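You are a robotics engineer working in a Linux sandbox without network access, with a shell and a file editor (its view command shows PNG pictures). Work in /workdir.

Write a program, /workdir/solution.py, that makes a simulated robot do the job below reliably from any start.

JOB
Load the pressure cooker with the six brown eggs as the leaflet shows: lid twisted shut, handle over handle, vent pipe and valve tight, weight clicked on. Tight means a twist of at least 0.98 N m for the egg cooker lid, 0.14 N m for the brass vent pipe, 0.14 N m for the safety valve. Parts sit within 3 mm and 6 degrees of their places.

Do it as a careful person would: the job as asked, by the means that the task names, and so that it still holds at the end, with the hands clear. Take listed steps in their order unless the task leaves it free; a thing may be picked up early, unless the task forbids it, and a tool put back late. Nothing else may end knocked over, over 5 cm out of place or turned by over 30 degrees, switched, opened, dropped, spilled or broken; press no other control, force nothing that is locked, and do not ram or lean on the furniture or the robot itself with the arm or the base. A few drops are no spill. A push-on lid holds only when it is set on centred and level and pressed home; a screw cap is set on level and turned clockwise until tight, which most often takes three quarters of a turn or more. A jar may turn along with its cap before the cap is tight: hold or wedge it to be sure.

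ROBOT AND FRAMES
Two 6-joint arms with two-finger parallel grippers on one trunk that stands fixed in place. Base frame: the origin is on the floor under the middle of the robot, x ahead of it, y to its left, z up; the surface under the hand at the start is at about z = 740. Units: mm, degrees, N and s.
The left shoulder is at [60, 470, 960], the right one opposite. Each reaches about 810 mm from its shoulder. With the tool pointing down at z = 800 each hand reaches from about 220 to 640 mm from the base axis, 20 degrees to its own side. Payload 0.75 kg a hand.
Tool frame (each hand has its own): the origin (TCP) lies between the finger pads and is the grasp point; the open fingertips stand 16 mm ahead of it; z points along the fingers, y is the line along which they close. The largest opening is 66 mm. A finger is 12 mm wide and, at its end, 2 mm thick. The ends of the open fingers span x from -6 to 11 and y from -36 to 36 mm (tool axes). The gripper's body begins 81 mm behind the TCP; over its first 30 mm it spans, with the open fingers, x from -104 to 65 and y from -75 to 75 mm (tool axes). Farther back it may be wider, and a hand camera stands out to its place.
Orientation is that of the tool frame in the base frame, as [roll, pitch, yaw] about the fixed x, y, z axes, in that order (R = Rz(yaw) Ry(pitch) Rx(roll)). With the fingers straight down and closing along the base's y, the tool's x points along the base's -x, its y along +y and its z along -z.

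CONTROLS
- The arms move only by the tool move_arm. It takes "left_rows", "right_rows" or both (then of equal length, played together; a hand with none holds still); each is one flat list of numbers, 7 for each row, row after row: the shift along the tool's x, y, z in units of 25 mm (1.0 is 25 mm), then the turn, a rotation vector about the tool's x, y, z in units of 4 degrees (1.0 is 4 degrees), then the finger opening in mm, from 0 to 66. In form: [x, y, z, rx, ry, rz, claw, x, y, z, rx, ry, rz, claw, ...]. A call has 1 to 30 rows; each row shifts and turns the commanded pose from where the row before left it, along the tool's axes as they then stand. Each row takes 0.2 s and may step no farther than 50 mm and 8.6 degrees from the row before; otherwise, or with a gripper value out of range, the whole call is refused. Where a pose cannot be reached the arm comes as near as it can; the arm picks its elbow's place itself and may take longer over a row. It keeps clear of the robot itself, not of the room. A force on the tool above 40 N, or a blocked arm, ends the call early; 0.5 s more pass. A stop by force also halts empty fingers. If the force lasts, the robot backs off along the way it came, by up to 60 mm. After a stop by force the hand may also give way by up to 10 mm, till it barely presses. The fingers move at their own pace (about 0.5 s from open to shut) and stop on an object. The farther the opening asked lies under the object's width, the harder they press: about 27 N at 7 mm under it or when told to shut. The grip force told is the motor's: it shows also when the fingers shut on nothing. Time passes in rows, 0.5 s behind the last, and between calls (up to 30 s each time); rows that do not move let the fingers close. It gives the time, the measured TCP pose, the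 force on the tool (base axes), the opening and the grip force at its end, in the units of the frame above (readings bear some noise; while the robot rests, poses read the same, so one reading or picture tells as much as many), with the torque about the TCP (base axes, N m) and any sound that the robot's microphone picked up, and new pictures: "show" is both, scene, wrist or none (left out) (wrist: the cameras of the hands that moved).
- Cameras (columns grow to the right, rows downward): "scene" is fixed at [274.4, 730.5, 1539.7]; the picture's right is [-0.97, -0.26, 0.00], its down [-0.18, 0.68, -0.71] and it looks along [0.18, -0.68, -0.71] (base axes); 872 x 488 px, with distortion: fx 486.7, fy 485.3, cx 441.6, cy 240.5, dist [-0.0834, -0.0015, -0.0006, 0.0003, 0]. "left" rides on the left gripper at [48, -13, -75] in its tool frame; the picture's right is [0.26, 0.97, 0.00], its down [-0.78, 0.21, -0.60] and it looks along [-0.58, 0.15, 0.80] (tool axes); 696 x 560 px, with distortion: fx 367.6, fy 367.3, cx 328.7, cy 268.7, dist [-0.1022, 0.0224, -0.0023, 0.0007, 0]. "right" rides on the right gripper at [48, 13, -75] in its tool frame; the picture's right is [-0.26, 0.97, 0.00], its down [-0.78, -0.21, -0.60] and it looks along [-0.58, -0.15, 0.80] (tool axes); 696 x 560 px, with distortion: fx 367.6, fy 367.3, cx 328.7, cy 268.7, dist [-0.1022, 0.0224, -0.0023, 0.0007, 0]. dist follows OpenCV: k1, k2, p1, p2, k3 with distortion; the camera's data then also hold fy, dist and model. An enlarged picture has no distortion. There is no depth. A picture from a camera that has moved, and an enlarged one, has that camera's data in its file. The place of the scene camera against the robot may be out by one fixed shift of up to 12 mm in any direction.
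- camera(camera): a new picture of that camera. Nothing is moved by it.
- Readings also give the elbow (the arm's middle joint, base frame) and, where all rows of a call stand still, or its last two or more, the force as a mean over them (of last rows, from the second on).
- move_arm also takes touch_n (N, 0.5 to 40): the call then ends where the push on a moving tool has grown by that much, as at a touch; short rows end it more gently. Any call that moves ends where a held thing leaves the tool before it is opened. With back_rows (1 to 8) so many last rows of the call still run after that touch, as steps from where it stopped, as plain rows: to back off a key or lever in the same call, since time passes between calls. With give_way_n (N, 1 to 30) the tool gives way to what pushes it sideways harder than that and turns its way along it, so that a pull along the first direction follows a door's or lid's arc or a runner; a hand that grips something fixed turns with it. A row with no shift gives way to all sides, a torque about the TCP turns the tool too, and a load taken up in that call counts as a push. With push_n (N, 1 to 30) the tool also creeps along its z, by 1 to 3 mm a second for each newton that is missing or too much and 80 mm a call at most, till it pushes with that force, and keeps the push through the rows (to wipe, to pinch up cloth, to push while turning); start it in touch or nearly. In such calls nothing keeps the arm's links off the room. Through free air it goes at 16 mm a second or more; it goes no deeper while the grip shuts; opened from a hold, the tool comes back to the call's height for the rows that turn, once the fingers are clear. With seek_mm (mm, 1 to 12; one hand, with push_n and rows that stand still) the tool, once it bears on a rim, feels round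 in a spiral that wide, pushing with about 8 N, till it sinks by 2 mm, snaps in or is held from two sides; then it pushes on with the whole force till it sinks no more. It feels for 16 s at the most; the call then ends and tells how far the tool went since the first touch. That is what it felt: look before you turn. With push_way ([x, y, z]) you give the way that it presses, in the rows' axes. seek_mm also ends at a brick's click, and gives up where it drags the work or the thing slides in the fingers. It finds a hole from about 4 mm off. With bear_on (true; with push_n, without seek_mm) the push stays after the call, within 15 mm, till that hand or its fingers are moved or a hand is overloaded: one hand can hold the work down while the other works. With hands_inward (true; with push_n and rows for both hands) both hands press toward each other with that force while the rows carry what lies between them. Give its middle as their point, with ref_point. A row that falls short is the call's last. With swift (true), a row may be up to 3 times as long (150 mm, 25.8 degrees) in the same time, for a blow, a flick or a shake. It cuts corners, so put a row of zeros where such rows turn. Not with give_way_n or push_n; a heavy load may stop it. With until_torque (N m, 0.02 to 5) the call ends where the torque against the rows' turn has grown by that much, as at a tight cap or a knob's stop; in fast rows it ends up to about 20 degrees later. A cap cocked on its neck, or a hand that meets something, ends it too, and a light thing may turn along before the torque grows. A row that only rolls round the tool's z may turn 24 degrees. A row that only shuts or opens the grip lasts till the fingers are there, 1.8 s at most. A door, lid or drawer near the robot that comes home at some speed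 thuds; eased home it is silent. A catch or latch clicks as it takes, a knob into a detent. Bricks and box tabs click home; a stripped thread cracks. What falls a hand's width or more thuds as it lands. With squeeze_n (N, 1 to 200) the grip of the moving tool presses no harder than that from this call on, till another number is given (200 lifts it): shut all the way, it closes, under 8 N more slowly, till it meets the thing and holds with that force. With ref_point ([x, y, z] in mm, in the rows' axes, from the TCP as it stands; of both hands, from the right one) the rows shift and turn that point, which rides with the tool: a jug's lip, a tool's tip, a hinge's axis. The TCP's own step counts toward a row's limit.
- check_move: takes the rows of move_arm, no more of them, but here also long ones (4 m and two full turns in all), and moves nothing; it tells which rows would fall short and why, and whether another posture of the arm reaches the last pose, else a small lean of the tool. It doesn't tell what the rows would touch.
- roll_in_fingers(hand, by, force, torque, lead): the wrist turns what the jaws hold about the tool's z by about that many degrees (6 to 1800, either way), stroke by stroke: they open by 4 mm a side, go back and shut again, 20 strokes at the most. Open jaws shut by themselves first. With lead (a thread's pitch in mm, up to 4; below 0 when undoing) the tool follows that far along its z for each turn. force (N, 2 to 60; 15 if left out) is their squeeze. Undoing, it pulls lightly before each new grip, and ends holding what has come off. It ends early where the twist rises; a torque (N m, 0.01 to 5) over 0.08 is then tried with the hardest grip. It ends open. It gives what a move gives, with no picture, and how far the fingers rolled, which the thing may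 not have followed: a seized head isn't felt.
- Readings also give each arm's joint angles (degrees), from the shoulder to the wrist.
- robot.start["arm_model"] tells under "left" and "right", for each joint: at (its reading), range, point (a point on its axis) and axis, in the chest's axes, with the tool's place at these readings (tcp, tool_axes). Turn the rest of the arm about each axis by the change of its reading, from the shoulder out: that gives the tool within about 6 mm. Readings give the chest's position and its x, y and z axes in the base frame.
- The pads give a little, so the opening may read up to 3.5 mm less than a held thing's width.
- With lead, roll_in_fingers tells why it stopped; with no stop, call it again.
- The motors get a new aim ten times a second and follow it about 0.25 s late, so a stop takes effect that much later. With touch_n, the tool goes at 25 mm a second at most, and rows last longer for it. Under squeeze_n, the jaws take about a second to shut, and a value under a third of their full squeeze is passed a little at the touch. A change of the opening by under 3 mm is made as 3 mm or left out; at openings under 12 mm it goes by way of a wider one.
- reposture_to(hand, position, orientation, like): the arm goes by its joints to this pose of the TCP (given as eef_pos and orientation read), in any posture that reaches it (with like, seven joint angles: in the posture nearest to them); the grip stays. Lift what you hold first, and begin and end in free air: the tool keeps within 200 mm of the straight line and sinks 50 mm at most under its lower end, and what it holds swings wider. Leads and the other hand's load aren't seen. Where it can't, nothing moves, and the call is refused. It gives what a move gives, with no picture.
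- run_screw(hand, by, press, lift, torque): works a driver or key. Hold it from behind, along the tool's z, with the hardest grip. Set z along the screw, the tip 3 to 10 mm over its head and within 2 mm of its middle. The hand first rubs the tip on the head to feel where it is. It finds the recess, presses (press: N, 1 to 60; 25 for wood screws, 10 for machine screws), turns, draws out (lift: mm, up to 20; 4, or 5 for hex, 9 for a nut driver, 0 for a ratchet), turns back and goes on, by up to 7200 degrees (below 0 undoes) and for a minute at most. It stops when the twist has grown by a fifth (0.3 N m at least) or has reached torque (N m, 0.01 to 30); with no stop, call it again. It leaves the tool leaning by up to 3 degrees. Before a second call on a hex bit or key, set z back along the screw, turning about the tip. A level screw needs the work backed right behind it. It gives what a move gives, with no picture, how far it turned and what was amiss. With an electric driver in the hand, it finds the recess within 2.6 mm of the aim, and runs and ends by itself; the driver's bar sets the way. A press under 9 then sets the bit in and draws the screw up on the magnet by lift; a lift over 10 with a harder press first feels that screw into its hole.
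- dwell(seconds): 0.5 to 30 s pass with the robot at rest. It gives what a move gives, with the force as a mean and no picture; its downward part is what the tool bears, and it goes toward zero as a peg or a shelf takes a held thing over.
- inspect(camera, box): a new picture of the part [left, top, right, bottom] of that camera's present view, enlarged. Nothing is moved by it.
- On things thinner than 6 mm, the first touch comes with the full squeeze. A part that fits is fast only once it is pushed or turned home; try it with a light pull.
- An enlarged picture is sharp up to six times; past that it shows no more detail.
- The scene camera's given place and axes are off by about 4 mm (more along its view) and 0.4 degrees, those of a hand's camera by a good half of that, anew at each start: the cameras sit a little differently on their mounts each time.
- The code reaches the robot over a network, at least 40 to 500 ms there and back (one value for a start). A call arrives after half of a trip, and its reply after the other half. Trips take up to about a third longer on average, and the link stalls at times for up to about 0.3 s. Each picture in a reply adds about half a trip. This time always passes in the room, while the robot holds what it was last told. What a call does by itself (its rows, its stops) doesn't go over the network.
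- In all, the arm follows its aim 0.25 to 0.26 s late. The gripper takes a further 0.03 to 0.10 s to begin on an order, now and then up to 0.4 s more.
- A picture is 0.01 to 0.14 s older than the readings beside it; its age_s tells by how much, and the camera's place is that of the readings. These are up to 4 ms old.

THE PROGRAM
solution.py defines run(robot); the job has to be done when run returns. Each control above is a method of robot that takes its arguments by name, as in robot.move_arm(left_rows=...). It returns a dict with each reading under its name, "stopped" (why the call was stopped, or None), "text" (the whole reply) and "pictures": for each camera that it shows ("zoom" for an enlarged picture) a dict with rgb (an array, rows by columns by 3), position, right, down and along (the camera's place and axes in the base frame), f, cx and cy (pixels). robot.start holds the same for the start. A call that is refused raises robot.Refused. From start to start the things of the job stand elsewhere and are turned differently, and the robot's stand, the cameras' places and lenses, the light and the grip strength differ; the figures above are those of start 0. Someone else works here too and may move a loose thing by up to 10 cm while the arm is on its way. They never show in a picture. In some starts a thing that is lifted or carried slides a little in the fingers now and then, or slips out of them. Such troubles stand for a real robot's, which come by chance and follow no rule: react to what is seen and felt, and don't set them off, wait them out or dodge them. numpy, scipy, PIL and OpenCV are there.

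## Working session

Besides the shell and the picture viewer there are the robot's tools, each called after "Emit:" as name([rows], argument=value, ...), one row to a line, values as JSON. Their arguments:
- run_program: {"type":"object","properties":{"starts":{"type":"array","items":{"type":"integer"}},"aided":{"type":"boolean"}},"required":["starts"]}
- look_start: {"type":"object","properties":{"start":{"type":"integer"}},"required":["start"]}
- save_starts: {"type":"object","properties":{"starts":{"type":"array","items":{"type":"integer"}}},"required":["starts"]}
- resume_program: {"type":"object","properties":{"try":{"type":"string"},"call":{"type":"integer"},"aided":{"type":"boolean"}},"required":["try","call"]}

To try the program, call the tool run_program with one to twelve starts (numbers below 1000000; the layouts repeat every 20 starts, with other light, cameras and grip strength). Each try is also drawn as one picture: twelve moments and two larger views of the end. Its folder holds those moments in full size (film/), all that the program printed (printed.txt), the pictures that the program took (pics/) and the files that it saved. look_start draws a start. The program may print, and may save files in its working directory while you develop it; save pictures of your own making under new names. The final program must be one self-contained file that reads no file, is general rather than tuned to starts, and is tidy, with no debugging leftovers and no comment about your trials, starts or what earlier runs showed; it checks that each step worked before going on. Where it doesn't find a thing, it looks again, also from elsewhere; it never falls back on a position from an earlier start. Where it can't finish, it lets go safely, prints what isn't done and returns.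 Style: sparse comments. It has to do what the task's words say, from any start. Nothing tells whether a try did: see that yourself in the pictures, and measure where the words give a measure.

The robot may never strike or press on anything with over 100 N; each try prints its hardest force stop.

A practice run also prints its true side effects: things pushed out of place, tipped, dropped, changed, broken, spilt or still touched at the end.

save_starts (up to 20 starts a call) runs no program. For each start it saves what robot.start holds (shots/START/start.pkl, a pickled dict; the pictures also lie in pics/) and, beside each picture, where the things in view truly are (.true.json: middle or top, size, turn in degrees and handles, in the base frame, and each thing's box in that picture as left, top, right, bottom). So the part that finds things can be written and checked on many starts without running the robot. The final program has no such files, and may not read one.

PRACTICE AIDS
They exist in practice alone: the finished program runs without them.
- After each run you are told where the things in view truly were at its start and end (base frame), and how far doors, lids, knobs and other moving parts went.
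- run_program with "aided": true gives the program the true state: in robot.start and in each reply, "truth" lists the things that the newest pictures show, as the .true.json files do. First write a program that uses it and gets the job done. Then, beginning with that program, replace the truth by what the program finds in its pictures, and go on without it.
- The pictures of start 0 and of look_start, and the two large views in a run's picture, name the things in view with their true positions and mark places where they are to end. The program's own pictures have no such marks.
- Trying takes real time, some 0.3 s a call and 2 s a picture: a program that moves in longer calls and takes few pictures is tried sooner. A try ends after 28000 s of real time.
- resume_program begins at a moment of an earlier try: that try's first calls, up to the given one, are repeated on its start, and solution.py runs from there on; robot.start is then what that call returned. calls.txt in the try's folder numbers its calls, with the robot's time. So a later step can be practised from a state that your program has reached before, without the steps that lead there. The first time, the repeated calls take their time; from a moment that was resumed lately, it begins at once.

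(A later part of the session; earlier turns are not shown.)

```bash
cd /workdir && ls && wc -l src/*.py
```

```text
__pycache__
ba.pkl
ba.py
ba2.pkl
ba2.py
build.py
core.py
crop.py
crop2.py
dbg.py
dev.py
droptest.py
final.py
fing.pkl
fing.py
fm.py
geo.py
jl.py
jt.py
lidx.py
mont.py
old_sol031.py
pics
res.sh
runs
s1.pkl
s2.pkl
shapefit.py
shots
solution.py
src
src_ctx5
src_ctx7a
src_ctx8
st.pkl
start0
t1.py
t10.py
t11.py
t12.py
t13.py
t14.py
t15.py
t16.py
t17.py
t2.py
t3.py
t4.py
t5.py
t6.py
t7.py
t8.py
t9.py
whole.py
  125 src/a_base.py
  153 src/b_shapes.py
   86 src/c_picture.py
  319 src/d_world.py
  323 src/e_arm.py
  339 src/f_cell.py
  421 src/g_job.py
    4 src/z_run.py
 1770 total
```

```bash
cd /workdir && cat src/a_base.py src/b_shapes.py src/c_picture.py
```

```text
"""Load the pressure cooker: rack, six eggs, lid, vent pipe, safety valve, weight.

The hand cameras fit edge models of the parts. One Kalman filter holds the parts'
poses together with the arms' joint offsets and camera mounts. Units: mm, degrees.
"""
from collections import namedtuple
from contextlib import suppress
from functools import partial
from itertools import product

import cv2
import numpy as np
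from scipy.spatial import ConvexHull
from scipy.spatial.transform import Rotation

UP = np.array([0.0, 0.0, 1.0])
BOARD = 752.0
STEEP = 36.0
RED, YELLOW, BLACK = (1, -1, 0), (0, 1, -1), (-1, 0, 0.5)


class Trouble(Exception):
    """A step could not be finished."""


class Mishap(Trouble):
    """Something went wrong that another attempt may put right."""


# ---------------------------------------------------------------- geometry

def rot(vector):
    return cv2.Rodrigues(np.radians(np.asarray(vector, float)))[0]


def frame(place=(0, 0, 0), axes=np.eye(3)):
    pose = np.eye(4)
    pose[:3, :3], pose[:3, 3] = axes, place
    return pose


def flat(place, yaw=0.0):
    return frame(place, rot(yaw * UP))


def down(place, yaw, lean=0.0):
    """Tool pointing down with its -x along yaw; lean swings the tip towards yaw."""
    return frame(place, rot(yaw * UP) @ rot([0, 180 - lean, 0]))


def moved(pose, shift):
    return frame(pose[:3, 3] + shift, pose[:3, :3])


def nudged(pose, twist):
    return frame(pose[:3, 3] + twist[:3], rot(twist[3:]) @ pose[:3, :3])


def turned(pose, centre, vector):
    return frame(centre, rot(vector)) @ moved(pose, -np.asarray(centre))


def between(start, end):
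    turn = Rotation.from_matrix(end[:3, :3] @ start[:3, :3].T).as_rotvec(degrees=True)
    return np.r_[end[:3, 3] - start[:3, 3], turn]


def apply(pose, points):
    return np.asarray(points, float) @ pose[:3, :3].T + pose[:3, 3]


def lever(offset):
    """Refers a twist to a point that lies `offset` farther on."""
    matrix = np.eye(6)
    matrix[:3, 3:] = np.radians(np.cross(np.eye(3), offset)).T
    return matrix


def both(axes):
    return np.kron(np.eye(2), axes)


def heading(angle):
    return np.array([np.cos(np.radians(angle)), np.sin(np.radians(angle)), 0.0])


def bearing(vector):
    return np.degrees(np.arctan2(vector[1], vector[0]))


def wrap(angle, period=360):
    return (angle + period / 2) % period - period / 2


def tilt(pose):
    return np.degrees(np.arccos(min(1.0, abs(pose[2, 2]))))


def slant(pose):
    """Like tilt, but 180 for what is upside down."""
    return tilt(pose) if pose[2, 2] > 0 else 180 - tilt(pose)


def standoff(pose, back):
    """Where the tool stops on its way to `pose`: over it, or behind it if it leans far."""
    return moved(pose, back * (-pose[:3, 2] if tilt(pose) > STEEP else UP))


def grid(half, step):
    line = np.arange(-(half // step), half // step + 1) * step
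    return np.stack([*np.meshgrid(line, line), np.zeros((len(line),) * 2)], -1).reshape(-1, 3)


def span(vector):
    return float(np.hypot(vector[0], vector[1]))


def within_table(place):
    return 260 < place[0] < 740 and abs(place[1]) < 560


inverse = np.linalg.inv
norm = np.linalg.norm


# ---------------------------------------------------------------- shapes

class Solid:
    """Convex piece of a part; `centred` pieces look the same at every yaw."""

    def __init__(self, points, centred=False, drawn=True):
        self.points, self.centred, self.drawn = points, centred, drawn
        hull = ConvexHull(points)
        self.faces = hull.equations
        self.planes = self.faces[np.unique(self.faces.round(3), axis=0, return_index=True)[1]]
        face, corner = np.nonzero(hull.neighbors > np.arange(len(self.faces))[:, None])
        self.sides = face, hull.neighbors[face, corner]
        self.ends = [points[hull.simplices[face, (corner + k) % 3]] for k in (1, 2)]
        self.sharp = (self.faces[face, :3] * self.faces[self.sides[1], :3]).sum(1) < 0.55
        self.middle = (points.min(0) + points.max(0)) / 2
        self.radius = norm(points - self.middle, axis=1).max()

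    def edges(self, eye):
        front = self.faces[:, :3] @ eye + self.faces[:, 3] > 0
        one, other = front[self.sides[0]], front[self.sides[1]]
        shown = ((one != other) | (self.sharp & one)) & self.drawn
        return self.ends[0][shown], self.ends[1][shown]

    def hides(self, eye, points):
        rays = points - eye
        near = norm(np.cross(rays, self.middle - eye), axis=1) < self.radius * norm(rays, axis=1)
        rate = rays[near] @ self.planes[:, :3].T + 1e-12
        cross = -(self.planes[:, :3] @ eye + self.planes[:, 3] + 0.25) / rate
        near[near] = (np.where(rate < 0, cross, 0).max(1, initial=0)
                      < np.where(rate > 0, cross, 1).min(1, initial=1))
        return near

    def distance(self, points):
        apart = norm(points - self.middle, axis=1) - self.radius
        near = apart < 30
        apart[near] = (points[near] @ self.planes[:, :3].T + self.planes[:, 3]).max(1, initial=-np.inf)
        return apart


class Vessel(Solid):
    """A piece of the pot, whose inside shows through the mouth."""

    def hides(self, eye, points):
        mouth = points + (eye - points) * ((POT_TOP + 0.1 - points[:, 2]) / (eye[2] - points[:, 2]))[:, None]
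        inside = np.maximum(norm(mouth[:, :2], axis=1), norm(points[:, :2], axis=1)) < POT_MOUTH + 0.1
        return super().hides(eye, points) & ~(inside & (eye[2] > POT_TOP))

    def distance(self, points):
        return np.maximum(super().distance(points), POT_MOUTH - norm(points[:, :2], axis=1))


class Wire:
    """An edge that hides nothing, such as the lip of a hole."""

    def __init__(self, points, centred=False, closed=True):
        self.centred = centred
        self.ends = (points, np.roll(points, -1, 0)) if closed else (points[:-1], points[1:])

    def edges(self, eye):
        return self.ends


def lathe(profile, sides=40, at=(0, 0, 0)):
    ring = np.array([heading(a) for a in np.arange(sides) * 360 / sides])
    return np.vstack([r * ring + z * UP + at for r, z in profile])


def bar(x0, x1, half_width, z0, z1, fillet=3.5):
    middle = np.array([x0 + x1, 0, z0 + z1]) / 2
    half = np.array([(x1 - x0) / 2, half_width, (z1 - z0) / 2]) - fillet
    octant = np.array([heading(a) * np.cos(b) + UP * np.sin(b)
                       for a in (0, 30, 60, 90) for b in np.radians([0, 30, 60])] + [UP])
    return np.vstack([middle + np.array([x, y, z]) * (half + fillet * octant)
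                      for x in (1, -1) for y in (1, -1) for z in (1, -1)])


POT_TOP, POT_MOUTH = 100.0, 93.0
FLOOR, PLATE, HOLE_RING, KNOB_TOP = 4.0, 18.0, 58.0, 90.0
LID_SEAT, BOSS_TOP, STUD, PIPE_TOP, STAND_TOP = 90.0, 37.7, 8.0, 34.0, 12.0
CENTRE_BOSS, VALVE_BOSS = np.array([[0, 0, BOSS_TOP], [-58.5, 0, BOSS_TOP]])
EGG_RISE = np.linspace(-1.45, 1.45, 21)

# Origins lie on each part's axis: at the foot, but at the egg's middle and under
# the collars of pipe and valve. Handles point along x.
POT = [Vessel(lathe([(101.7, POT_TOP), (101.7, 97)], 96), True),
       Wire(lathe([(POT_MOUTH, POT_TOP + 0.3)], 96), True),
       Vessel(lathe([(94.4, 98), (94.4, 5), (93, 1.5), (90, 0)], 96), True),
       Solid(bar(95, 224, 14, 66.8, 82.8)), Solid(bar(-127, -93, 29, 73.4, 82.8))]
RACK = [Solid(lathe([(88, PLATE), (88, PLATE - 2)], 96), True),
        Solid(lathe([(8.7, KNOB_TOP), (10.2, 89.3), (10.8, 87.7), (10.8, 73)]), True),
        Solid(lathe([(4, PLATE), (4, 73)], 12), True, drawn=False),
        *[Wire(lathe([(16.7, PLATE + 0.1)], at=HOLE_RING * heading(a))) for a in range(0, 360, 60)]]
LID = [Solid(lathe([(107.8, 0), (107.8, 11.8), (90, 20), (60, 27.4), (30, 30)], 96), True),
       Solid(lathe([(11, 28), (11, BOSS_TOP)]), True), Wire(lathe([(5.1, BOSS_TOP + 0.1)]), True),
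       Solid(lathe([(12, -13.5), (12, 0)], at=VALVE_BOSS)), Wire(lathe([(5.9, 0.1)], at=VALVE_BOSS)),
       Solid(bar(49, 137, 13.4, 29.5, 52.8)), Solid(bar(108, 225, 14.2, 14, 36))]
EGG = [Solid(lathe(zip(21.5 * np.cos(EGG_RISE) * (1 - 0.07 * np.sin(EGG_RISE)), 28 * np.sin(EGG_RISE)), 32), True)]
PIPE = [Solid(lathe([(11.65, 0), (11.65, 12)]), True), Solid(lathe([(4, -STUD), (4, 0)], 24), True),
        Solid(lathe([(4.15, 12), (4.15, 29.5), (2.9, PIPE_TOP)], 24), True)]
VALVE = [Solid(lathe([(13.6, 0), (13.6, 14)], 6)), Solid(lathe([(5, -STUD), (5, 0)], 24), True),
         Solid(lathe([(4.1, 14), (4.1, 16)], 24), True)]
WEIGHT = [Solid(lathe([(14, 0), (14, 23)]), True), Solid(lathe([(14, 23), (14, 27.8), (9, 36)]), True),
          Wire(lathe([(4.7, -0.1)]), True)]
STAND = [Solid(lathe([(13.5, -STAND_TOP), (13.5, 0)]), True), Wire(lathe([(5.5, 0.1)]), True)]
WAYS_UP = [rot(yaw * UP) @ rot([0, angle, 0]) for angle in range(0, 181, 15)
           for yaw in np.linspace(0, 360, max(1, round(26 * np.sin(np.radians(angle)))), False)]

# One finger, with y counted outwards from the opening: its outline as the hand's
# camera sees it, and the pieces that block the view.
FINGER_EDGES = np.array([[(13.3, 13.1, -8.9), (8.2, 2.5, 16.2)], [(6.9, 0.2, 17.5), (-0.8, 0, 17.1)],
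                         [(-2.6, 0.25, 14.6), (-19.2, 4.75, -32.5)]])
FINGER_BULK = [np.array([(7.9, 0, 17.6), (7.9, 1.9, 17.6), (-1.7, 0, 17.1), (-32, 8, -68), (-30, 80, -68),
                         (19, 6, -45), (14.5, 16, -15)]),
               np.array([(x, y, z) for x, z in ((14, -22), (18, -28), (19, -40), (-20, -55), (0, -22))
                         for y in (7, 42)], float)]


def on_finger(points, side, gap):
    return (points + [0, gap / 2, 0]) * [1, side, 1]


def hand_points(gap):
    """Points that outline the gripper, for keeping it clear of things."""
    finger = np.array([(x, y, 17.6 - back) for back in range(0, 96, 6)
                       for x in np.linspace(max(-1.7 - 0.35 * back, -27), min(7.9 + 0.24 * back, 24), 3)
                       for y in (0.1 * back, min(2 + 0.42 * back, 7 + 0.3 * back, 30))])
    rail = [(x, y, z) for x in (-25, 25) for y in range(-75, 76, 25) for z in (-81, -111)]
    cameras = [(x, y, z) for x in (-104, -78, -52, 45, 65) for y in (-28, 0, 28) for z in (-78, -111)]
    wrist = lathe([(45, z) for z in range(-130, -251, -30)], 8)
    return np.vstack([on_finger(finger, 1, gap), on_finger(finger, -1, gap), rail, cameras, wrist])


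def outline(shape, eye, spacing):
    """The edges seen from `eye`: points, tangents, which of them are centred, and the angle between them."""
    ends = [piece.edges(eye) for piece in shape]
    owner = np.concatenate([np.full(len(a), k) for k, (a, _) in enumerate(ends)])
    start, end = (np.vstack(e) for e in zip(*ends))
    along, rays = end - start, (start + end) / 2 - eye
    lengths = norm(np.cross(along, rays), axis=1) / (rays ** 2).sum(1) + 1e-12
    total = np.r_[0, np.cumsum(lengths)]
    spacing = min(spacing, total[-1] / 90)
    marks = np.arange(0, total[-1], spacing)
    edge = np.minimum(np.searchsorted(total, marks, 'right') - 1, len(lengths) - 1)
    points = start[edge] + along[edge] * ((marks - total[edge]) / lengths[edge])[:, None]
    shown = np.ones(len(points), bool)
    for k, piece in enumerate(shape):
        if isinstance(piece, Solid):
            shown &= ~piece.hides(eye, points) | (owner[edge] == k)
    edge = edge[shown]
    centred = np.array([piece.centred for piece in shape])[owner[edge]]
    return points[shown], along[edge] / norm(along[edge], axis=1)[:, None], centred, spacing


# ---------------------------------------------------------------- pictures

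class Picture:
    """An undistorted hand-camera picture with its edges. Points are in camera axes."""

    PAD, BINS = 50, 12

    def __init__(self, data):
        height, width = data['rgb'].shape[:2]
        lens = np.array([[data['f'], 0, data['cx']], [0, data.get('fy', data['f']), data['cy']], [0, 0, 1]])
        self.focal, self.centre = data['f'], lens[:2, 2] + self.PAD
        self.size = np.array([width, height]) + 2 * self.PAD
        ideal = np.array([[self.focal, 0, self.centre[0]], [0, self.focal, self.centre[1]], [0, 0, 1]])
        u, v = cv2.initUndistortRectifyMap(lens, np.array(data.get('dist', np.zeros(5)), float), None,
                                           ideal, tuple(self.size), cv2.CV_32FC1)
        self.rgb = cv2.remap(np.ascontiguousarray(data['rgb'], np.uint8), u, v, cv2.INTER_CUBIC,
                             borderMode=cv2.BORDER_REPLICATE)
        self.open = (u > 3) & (v > 3) & (u < width - 4) & (v < height - 4)
        self.open[[0, -1]] = self.open[:, [0, -1]] = False

        smooth = cv2.GaussianBlur(self.rgb.astype(np.float32), (0, 0), 0.8)
        self.tone = 100 * np.log(smooth + 0.3 * smooth[self.open].mean())
        soft = cv2.GaussianBlur(self.tone, (0, 0), 0.7)
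        dx, dy = cv2.Sobel(soft, -1, 1, 0) / 8, cv2.Sobel(soft, -1, 0, 1) / 8
        xx, yy, xy = (dx * dx).sum(2), (dy * dy).sum(2), (dx * dy).sum(2)
        strength = np.sqrt((xx + yy + np.hypot(xx - yy, 2 * xy)) / 2)
        angle = np.arctan2(2 * xy, xx - yy) / 2
        self.faint = max(1.3, 2.2 * np.percentile(strength[self.open], 35))
        slopes = [(40 * strength * part(angle)).astype(np.int16) for part in (np.cos, np.sin)]
        edges = cv2.Canny(*slopes, 40 * self.faint, 70 * self.faint, L2gradient=True) > 0
        self.apart = np.array([
            cv2.distanceTransform(np.uint8(~edges | (np.abs(wrap(np.degrees(angle) - k * 180 / self.BINS, 180)) > 17)),
                                  cv2.DIST_L2, 3) for k in range(self.BINS)])

    def block(self, points):
        blocked = cv2.fillConvexPoly(np.zeros(self.open.shape, np.uint8),
                                     cv2.convexHull(self.pixels(points).astype(np.int32)), 1)
        self.open &= cv2.dilate(blocked, np.ones((9, 9), np.uint8)) == 0

    def pixels(self, points):
        return np.clip(points[..., :2] / np.maximum(points[..., 2:], 1) * self.focal + self.centre, -4000, 4000)

    def cells(self, pixels):
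        column, row = np.moveaxis(np.clip(np.rint(pixels).astype(int), 0, self.size - 1), -1, 0)
        return row, column

    def shows(self, points):
        return self.open[self.cells(self.pixels(points))] & (points[..., 2] > 15)

    def normals(self, points, tangents):
        along = self.pixels(points + 0.1 * tangents) - self.pixels(points)
        return along[:, ::-1] * [1, -1] / (norm(along, axis=1)[:, None] + 1e-9)

    def closeness(self, points, normals, reach):
        """1 on an edge that runs the same way, 0 from `reach` pixels off, nan where unseen."""
        bins = np.rint(np.arctan2(normals[:, 1], normals[:, 0]) / np.pi * self.BINS).astype(int) % self.BINS
        cells = self.cells(self.pixels(points))
        return np.where(self.open[cells], np.maximum(0, 1 - self.apart[(bins, *cells)] / reach), np.nan)

    def offsets(self, points, normals, reach):
        """Distance along each normal to the likeliest edge, nan where there is none."""
        steps = np.arange(-reach - 1, reach + 1.1, 0.5)
        line = self.pixels(points)[:, None] + normals[:, None] * steps[:, None]
        aside = normals[:, None, ::-1] * [1, -1]
        profile = sum(cv2.remap(self.tone, (line + k * aside).astype(np.float32), None, cv2.INTER_LINEAR)
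                      for k in (-1.5, 0, 1.5)) / 3
        slope = norm(profile[:, 2:] - profile[:, :-2], axis=2)
        before, here, after, steps = slope[:, :-2], slope[:, 1:-1], slope[:, 2:], steps[2:-2]
        merit = ((here >= before) & (here > after) & (here > self.faint)) * np.minimum(here, 6 * self.faint)
        merit = merit * np.exp(-(steps / reach) ** 2)
        best = np.arange(len(points)), merit.argmax(1)
        bend = np.minimum(before[best] - 2 * here[best] + after[best], -1e-6)
        return np.where(merit[best] > 0, steps[best[1]] + (before[best] - after[best]) / bend / 4, np.nan)

    def patches(self, tint, angle):
        """Rays to the patches about `angle` wide that stand out in a colour, the clearest first."""
        size, mask = angle * self.focal, np.float32(self.open)
        level = self.tone @ np.float32(tint) * mask
        inner, outer = (cv2.GaussianBlur(level, (0, 0), s) / (cv2.GaussianBlur(mask, (0, 0), s) + 1e-3)
                        for s in (size / 4, size))
        contrast = (inner - outer) * mask
        row, column = np.nonzero((contrast == cv2.dilate(contrast, np.ones((int(2 * size),) * 2))) & (contrast > 5))
        self.contrast = np.sort(contrast[row, column])[::-1]  # dev
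        order = np.argsort(-contrast[row, column])
        return np.c_[(np.c_[column, row] - self.centre) / self.focal, np.ones(len(row))][order]
```

```bash
cd /workdir && cat src/d_world.py
```

```text
# ---------------------------------------------------------------- the estimate

class Fit(namedtuple('Fit', 'share surprise count whole state cover')):
    """Share of the visible edge points that match, share of the thing in view, and the estimate it gives."""

    def merit(self):
        return self.share - self.surprise / 150


class Thing:
    """A part with its estimated pose: in the base frame, or relative to the hand or part that holds it."""

    def __init__(self, world, name, shape, rest=0.0, period=0, tint=None, width=0.0, squeeze=200, heft=0.3):
        self.world, self.name, self.shape, self.rest = world, name, shape, rest
        self.period, self.tint, self.width, self.squeeze, self.heft = period, tint, width, squeeze, heft
        self.home, self.stand = None, None
        self.slot = world.add(np.ones(6))
        self.base, self.holder, self.shown, self.watched = None, None, True, True
        self.solids = [piece for piece in shape if isinstance(piece, Solid)]
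        self.radius = self.solids[0].radius if self.solids else 60.0
        world.things.append(self)

    def put(self, pose, shift, turn, rise=0.4, lean=0.2, holder=None):
        self.base, self.holder = inverse(holder.pose) @ pose if holder else pose, holder
        self.world.reset(self.slot, [shift, shift, rise, lean, lean, turn])

    def disturb(self, scale=1.0):
        """Allows for the thing, and what it rests on, having moved a little."""
        if self.carried:
            self.world.loosen(self.slot, scale * np.array([3, 1, 5, 3, 6, 3]))
        elif self.holder:
            self.world.loosen(self.slot, scale * np.array([1, 1, 1, 0.5, 0.5, 4]))
            self.holder.disturb(scale)
        else:
            self.world.loosen(self.slot, scale * np.array([4, 4, 0, 0, 0, 3]))

    @property
    def carried(self):
        return isinstance(self.holder, Arm)

    @property
    def fallen(self):
        return bool(self.tint) and not self.holder and slant(self.pose) > 10

    @property
    def waist(self):
        return self.solids[0].middle + 1.5 * UP

    @property
    def local(self):
        return nudged(self.base, self.world.state[self.slot])

    @property
    def pose(self):
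        return self.holder.pose @ self.local if self.holder else self.local

    @property
    def place(self):
        return self.pose[:3, 3]

    @property
    def yaw(self):
        return bearing(self.pose[:3, 0])

    def linked(self):
        """The pose, and how it depends on the filter's state."""
        link = np.zeros((6, len(self.world.state)))
        link[:, self.slot] = np.eye(6)
        if not self.holder:
            return self.local, link
        hand, hand_link = self.holder.linked()
        pose = hand @ self.local
        return pose, both(hand[:3, :3]) @ link + lever(pose[:3, 3] - hand[:3, 3]) @ hand_link

    def heights(self):
        heights = apply(self.pose, np.vstack([solid.points for solid in self.solids]))[:, 2]
        return heights.min(), heights.max()

    def distance(self, points):
        points = apply(inverse(self.pose), points)
        return np.min([solid.distance(points) for solid in self.solids], axis=0)


class World:
    """Kalman filter over the arms' errors and the things' poses, fed by edge fits."""

    SPACING = 7

    def __init__(self):
        self.state, self.cover, self.things, self.arms = np.zeros(0), np.zeros((0, 0)), [], []
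        self.scatter = self.add(np.ones(6))

    def add(self, deviations):
        slot = slice(len(self.state), len(self.state) + 6)
        self.state, self.cover = np.pad(self.state, (0, 6)), np.pad(self.cover, (0, 6))
        self.reset(slot, deviations)
        return slot

    def reset(self, slot, deviations, keep=0.0):
        self.state[slot] *= keep
        self.cover[slot] *= keep
        self.cover[:, slot] *= keep
        self.loosen(slot, np.sqrt(1 - keep ** 2) * np.array(deviations, float))

    def loosen(self, slot, deviations):
        self.cover[slot, slot] += np.diag(np.array(deviations, float) ** 2)

    def pin(self, thing, place):
        """Takes it as measured that the thing sits level at `place` on its holder."""
        rows = slice(thing.slot.start, thing.slot.stop - 1)
        gain = self.cover[:, rows] @ inverse(self.cover[rows, rows] + np.diag([0.5, 0.5, 0.3, 0.1, 0.1]) ** 2)
        self.state = self.state + gain @ between(thing.local, flat(place, bearing(thing.local[:3, 0])))[:5]
        self.cover = self.cover - gain @ self.cover[rows]

    def present(self):
        return [thing for thing in self.things if thing.base is not None and thing.shown]

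    def relative(self, arm, thing):
        """Pose of the thing in the camera, and how its twist depends on the state."""
        (hand, hand_link), (pose, link), seat = arm.linked(), thing.linked(), arm.camera_seat()
        link = both(hand[:3, :3].T) @ (link - lever(pose[:3, 3] - hand[:3, 3]) @ hand_link)
        in_hand = inverse(hand) @ pose
        link[:, arm.seat] = -lever(in_hand[:3, 3] - seat[:3, 3])
        link = both(seat[:3, :3].T) @ link
        link[:, self.scatter] = np.eye(6)
        return nudged(inverse(seat) @ in_hand, self.state[self.scatter]), link

    def edges(self, arm, thing, picture):
        """The thing's edge points in its own axes: tangents, which of them show, which tell its yaw, weight."""
        eye, pose = arm.camera[:3, 3], thing.pose
        points, tangents, centred, spacing = outline(thing.shape, apply(inverse(pose), eye), self.SPACING / picture.focal)
        shown = np.ones(len(points), bool)
        for other in self.present():
            if other is not thing:
                back = inverse(other.pose)
                there, eye_there = apply(back @ pose, points), apply(back, eye)
                for solid in other.solids:
                    shown &= ~solid.hides(eye_there, there)
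        return points, tangents, shown, ~centred, spacing * picture.focal / self.SPACING

    def fit(self, arm, thing, picture, guess=None):
        """Fits the thing's edges, starting from the pose `guess`. The estimate stays as it is."""
        self.reset(self.scatter, np.zeros(6))
        ray = self.relative(arm, thing)[0][:3, 3]
        self.loosen(self.scatter, [0.15 + norm(ray) / 1500] * 3 + [0.25] * 3)
        self.cover[:3, :3] += np.outer(ray, ray) * (0.002 + 0.3 * norm(ray) / picture.focal / thing.radius) ** 2
        prior, result = self.state.copy(), Fit(0.0, 0.0, 0, 0.0, None, None)
        if guess is not None:
            self.state[thing.slot] = between(thing.base, inverse(thing.holder.pose) @ guess if thing.holder else guess)
        for step, reach in enumerate((6, 4, 3, 2, 2)):
            pose, link = self.relative(arm, thing)
            if step % 2 == 0:
                points, tangents, free, telling, weight = self.edges(arm, thing, picture)
            seen = apply(pose, points)
            shown = free & picture.shows(seen)
            if shown.sum() < 20:
                break
            seen = seen[shown]
            normals = picture.normals(seen, tangents[shown] @ pose[:3, :3].T)
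            offsets = picture.offsets(seen, normals, reach)
            weights = weight * np.nan_to_num(1 / (1 + (offsets / (0.4 + reach / 4)) ** 2) ** 2)
            slope = np.c_[normals, -(normals * seen[:, :2]).sum(1) / seen[:, 2]] * picture.focal / seen[:, 2:]
            slope = np.c_[slope, np.radians(np.cross(seen - pose[:3, 3], slope))]
            information = slope.T * weights @ slope
            pull = slope.T @ (weights * np.nan_to_num(offsets)) + information @ link @ (self.state - prior)
            spread = link @ self.cover @ link.T
            blend = inverse(np.eye(6) + information @ spread)
            gain = self.cover @ link.T @ blend
            self.state = prior + gain @ pull
        else:
            match = (np.abs(offsets) < 1.3) & (picture.closeness(seen, normals, 2.5) > 0)
            self.last = seen, match  # dev
            share, whole = match.sum() / (len(match) + 6), shown.mean()
            if thing.period:
                whole = min(whole, shown[telling].mean())
                share = min(share, (match[telling[shown]].sum() + 8) / (telling[shown].sum() + 8) + 0.1)
            result = Fit(share, blend @ pull @ spread @ blend @ pull, len(match), whole, self.state,
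                         self.cover - gain @ information @ link @ self.cover)
        self.state = prior
        return result

    @staticmethod
    def rate(view, thing, picture, pose, shifts, turns=(0,), any_yaw=False):
        """How well the outline lies on the picture's edges, for each turn and shift from `pose`."""
        points, tangents, keep, _ = outline(thing.shape, inverse(view @ pose)[:3, 3], 10 / picture.focal)
        if any_yaw and thing.radius > 50:
            keep |= keep.sum() < 25
            points, tangents = points[keep][::1 + keep.sum() // 120], tangents[keep][::1 + keep.sum() // 120]
        rates = []
        for angle in turns:
            seen_pose = view @ pose @ flat([0, 0, 0], angle)
            seen = apply(seen_pose, points)
            near = picture.closeness(seen + (shifts @ view[:3, :3].T)[:, None],
                                     picture.normals(seen, tangents @ seen_pose[:3, :3].T), 4.5)
            rates.append(np.nansum(near, 1) / (0.8 * np.isfinite(near).sum(1) + 0.2 * len(points) + 3))
        return np.array(rates)

    def guesses(self, arm, thing, picture, around, reach, turn, count):
        """Poses near `around` where the thing's outline lies best on the picture's edges."""
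        view = inverse(arm.camera)
        rate = partial(self.rate, view, thing, picture)
        found, tile = [], min(reach, 45)
        for block in grid(reach + tile - 1, 2 * tile):
            pose = moved(around, block)
            seen = apply(view, pose[:3, 3])
            if reach > tile and not (within_table(pose[:3, 3]) and span(seen) < 1.4 * seen[2] and norm(seen) < 650):
                continue
            shifts = grid(tile, min(tile, 2.5 * norm(seen) / picture.focal))
            rates = rate(pose, shifts, any_yaw=turn > 4)[0]
            for _ in range(min(count, 6)):
                best = shifts[rates.argmax()]
                found.append((rates.max(), moved(pose, best)))
                rates[norm(shifts - best, axis=1) < 8] = 0
        found = sorted(found, key=lambda item: -item[0])[:2 * count]
        if thing.period and turn > 1:
            turn, fine = min(turn, thing.period / 2), np.arange(-10, 10.1, 1.25)
            fine, shifts = fine[np.abs(fine) <= turn], grid(2, 2)
            for k, (_, pose) in enumerate(found):
                options = []
                for angle in np.arange(-((turn + 9) // 20), (turn + 9) // 20 + 1) * 20:
                    rates = rate(pose @ flat([0, 0, 0], angle), shifts, fine)
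                    i, j = np.unravel_index(rates.argmax(), rates.shape)
                    options.append((rates.max(), moved(pose, shifts[j]) @ flat([0, 0, 0], angle + fine[i])))
                found[k] = max(options, key=lambda item: item[0])
        return [pose for merit, pose in sorted(found, key=lambda item: -item[0])[:count] if merit > 0.15]

    def accept(self, fit):
        self.state, self.cover = fit.state, (fit.cover + fit.cover.T) / 2

    def best_fit(self, arm, thing, picture):
        """The best fit within the estimate's present doubt."""
        self.reset(self.scatter, np.zeros(6))
        pose, link = self.relative(arm, thing)
        doubt = np.sqrt(np.diag(link @ self.cover @ link.T))
        shift, turn, starts = doubt[:3].max(), doubt[3:].max(), [None]
        blur = shift * picture.focal / norm(pose[:3, 3])
        if blur > 1.5 or thing.period and turn > 0.7:
            for rise in (-2, -1, 0, 1, 2) if thing.carried and blur > 4 else (0,):
                starts += self.guesses(arm, thing, picture, moved(thing.pose, rise * shift * UP),
                                       min(45, 3 * shift + 2), 3 * turn, 1 if rise else 2)
        return max((self.fit(arm, thing, picture, start) for start in starts), key=Fit.merit)

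    def track(self, arm, thing, picture, least=0.5):
        """Refines a thing that is about where it should be. Returns whether it was seen, None if hidden."""
        pose = inverse(arm.camera) @ thing.pose
        if not (pose[2, 3] > 0 and norm(pose[:3, 3]) < 350 + 3 * thing.radius):
            return None
        points, _, free, _, _ = self.edges(arm, thing, picture)
        if (free & picture.shows(apply(pose, points))).sum() < 24:
            return None
        fit = self.best_fit(arm, thing, picture)
        if fit.merit() < 0.72 and thing.shown:
            cover = self.cover.copy()
            thing.disturb()
            wider, self.cover = self.best_fit(arm, thing, picture), cover
            if wider.count >= 40 and wider.merit() > max(0.62, fit.merit() + 0.16):
                fit = wider
        seen = fit.share >= least and fit.surprise < 30
        self.report('track', arm, thing, picture, fit, seen)  # dev
        if seen:
            self.accept(fit)
        return seen

    def search(self, arm, things, picture, around, reach, least=0.6):
        """Looks for things of one kind that stand on the board near `around`. Returns those found."""
        things, found = list(things), []
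        around = flat([*around[:2], BOARD + things[0].rest])
        for pose in self.guesses(arm, things[0], picture, around, reach, 180, 2 + 3 * len(things)):
            thing = things[len(found)]
            if any(span(other.place - pose[:3, 3]) < 0.75 * (other.radius + thing.radius)
                   for other in self.present() if other not in [*things[len(found):], thing.stand] and not other.holder):
                continue
            before = thing.base, thing.holder, self.state.copy(), self.cover.copy()
            thing.put(pose, 50, 20)
            fit = self.fit(arm, thing, picture)
            seen = fit.share >= least and fit.surprise < 30 and fit.whole > 0.5
            self.report('search', arm, thing, picture, fit, seen)  # dev
            if seen:
                self.accept(fit)
                found.append(thing)
                if len(found) == len(things):
                    break
            else:
                thing.base, thing.holder, self.state, self.cover = before
        return found

    def tumbled(self, arm, thing, picture, spot):
        """Looks for a small thing that lies any way up with its middle near `spot`."""
        view, before = inverse(arm.camera), (thing.base, thing.holder, self.state.copy(), self.cover.copy())
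        shifts, rated, fitted = grid(thing.radius, 3 * norm(apply(view, spot)) / picture.focal), [], []
        for axes in WAYS_UP:
            for turn in range(0, thing.period or 1, 20):
                pose = frame(spot, axes) @ flat(-thing.solids[0].middle, turn)
                rates = self.rate(view, thing, picture, pose, shifts)[0]
                rated.append((rates.max(), moved(pose, shifts[rates.argmax()])))
        for _, pose in sorted(rated, key=lambda item: -item[0])[:12]:
            for _ in range(2):
                thing.put(pose, 20, 15, 7, 15)
                fit = self.fit(arm, thing, picture)
                pose = nudged(pose, fit.state[thing.slot]) if fit.count else pose
            fitted.append((fit.merit() * min(1, fit.whole / 0.7), pose))
        merit, pose = max(fitted, key=lambda item: item[0])
        self.fitted = fitted  # dev
        if slant(pose) < 10:
            thing.put(flat(pose[:3, 3], bearing(pose[:3, 0])), 20, 15, 7, 1.5)
        else:
            thing.put(pose, 20, 15, 7, 15)
        fit = self.fit(arm, thing, picture)
        seen = merit > 0.58 and fit.share > 0.5 and all(
            norm(other.place - thing.place) > 30 for other in self.present()
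            if other is not thing and other.shape is thing.shape)
        self.report('tumbled', arm, thing, picture, fit, seen)  # dev
        if seen:
            self.accept(fit)
        else:
            thing.base, thing.holder, self.state, self.cover = before
        return seen
```

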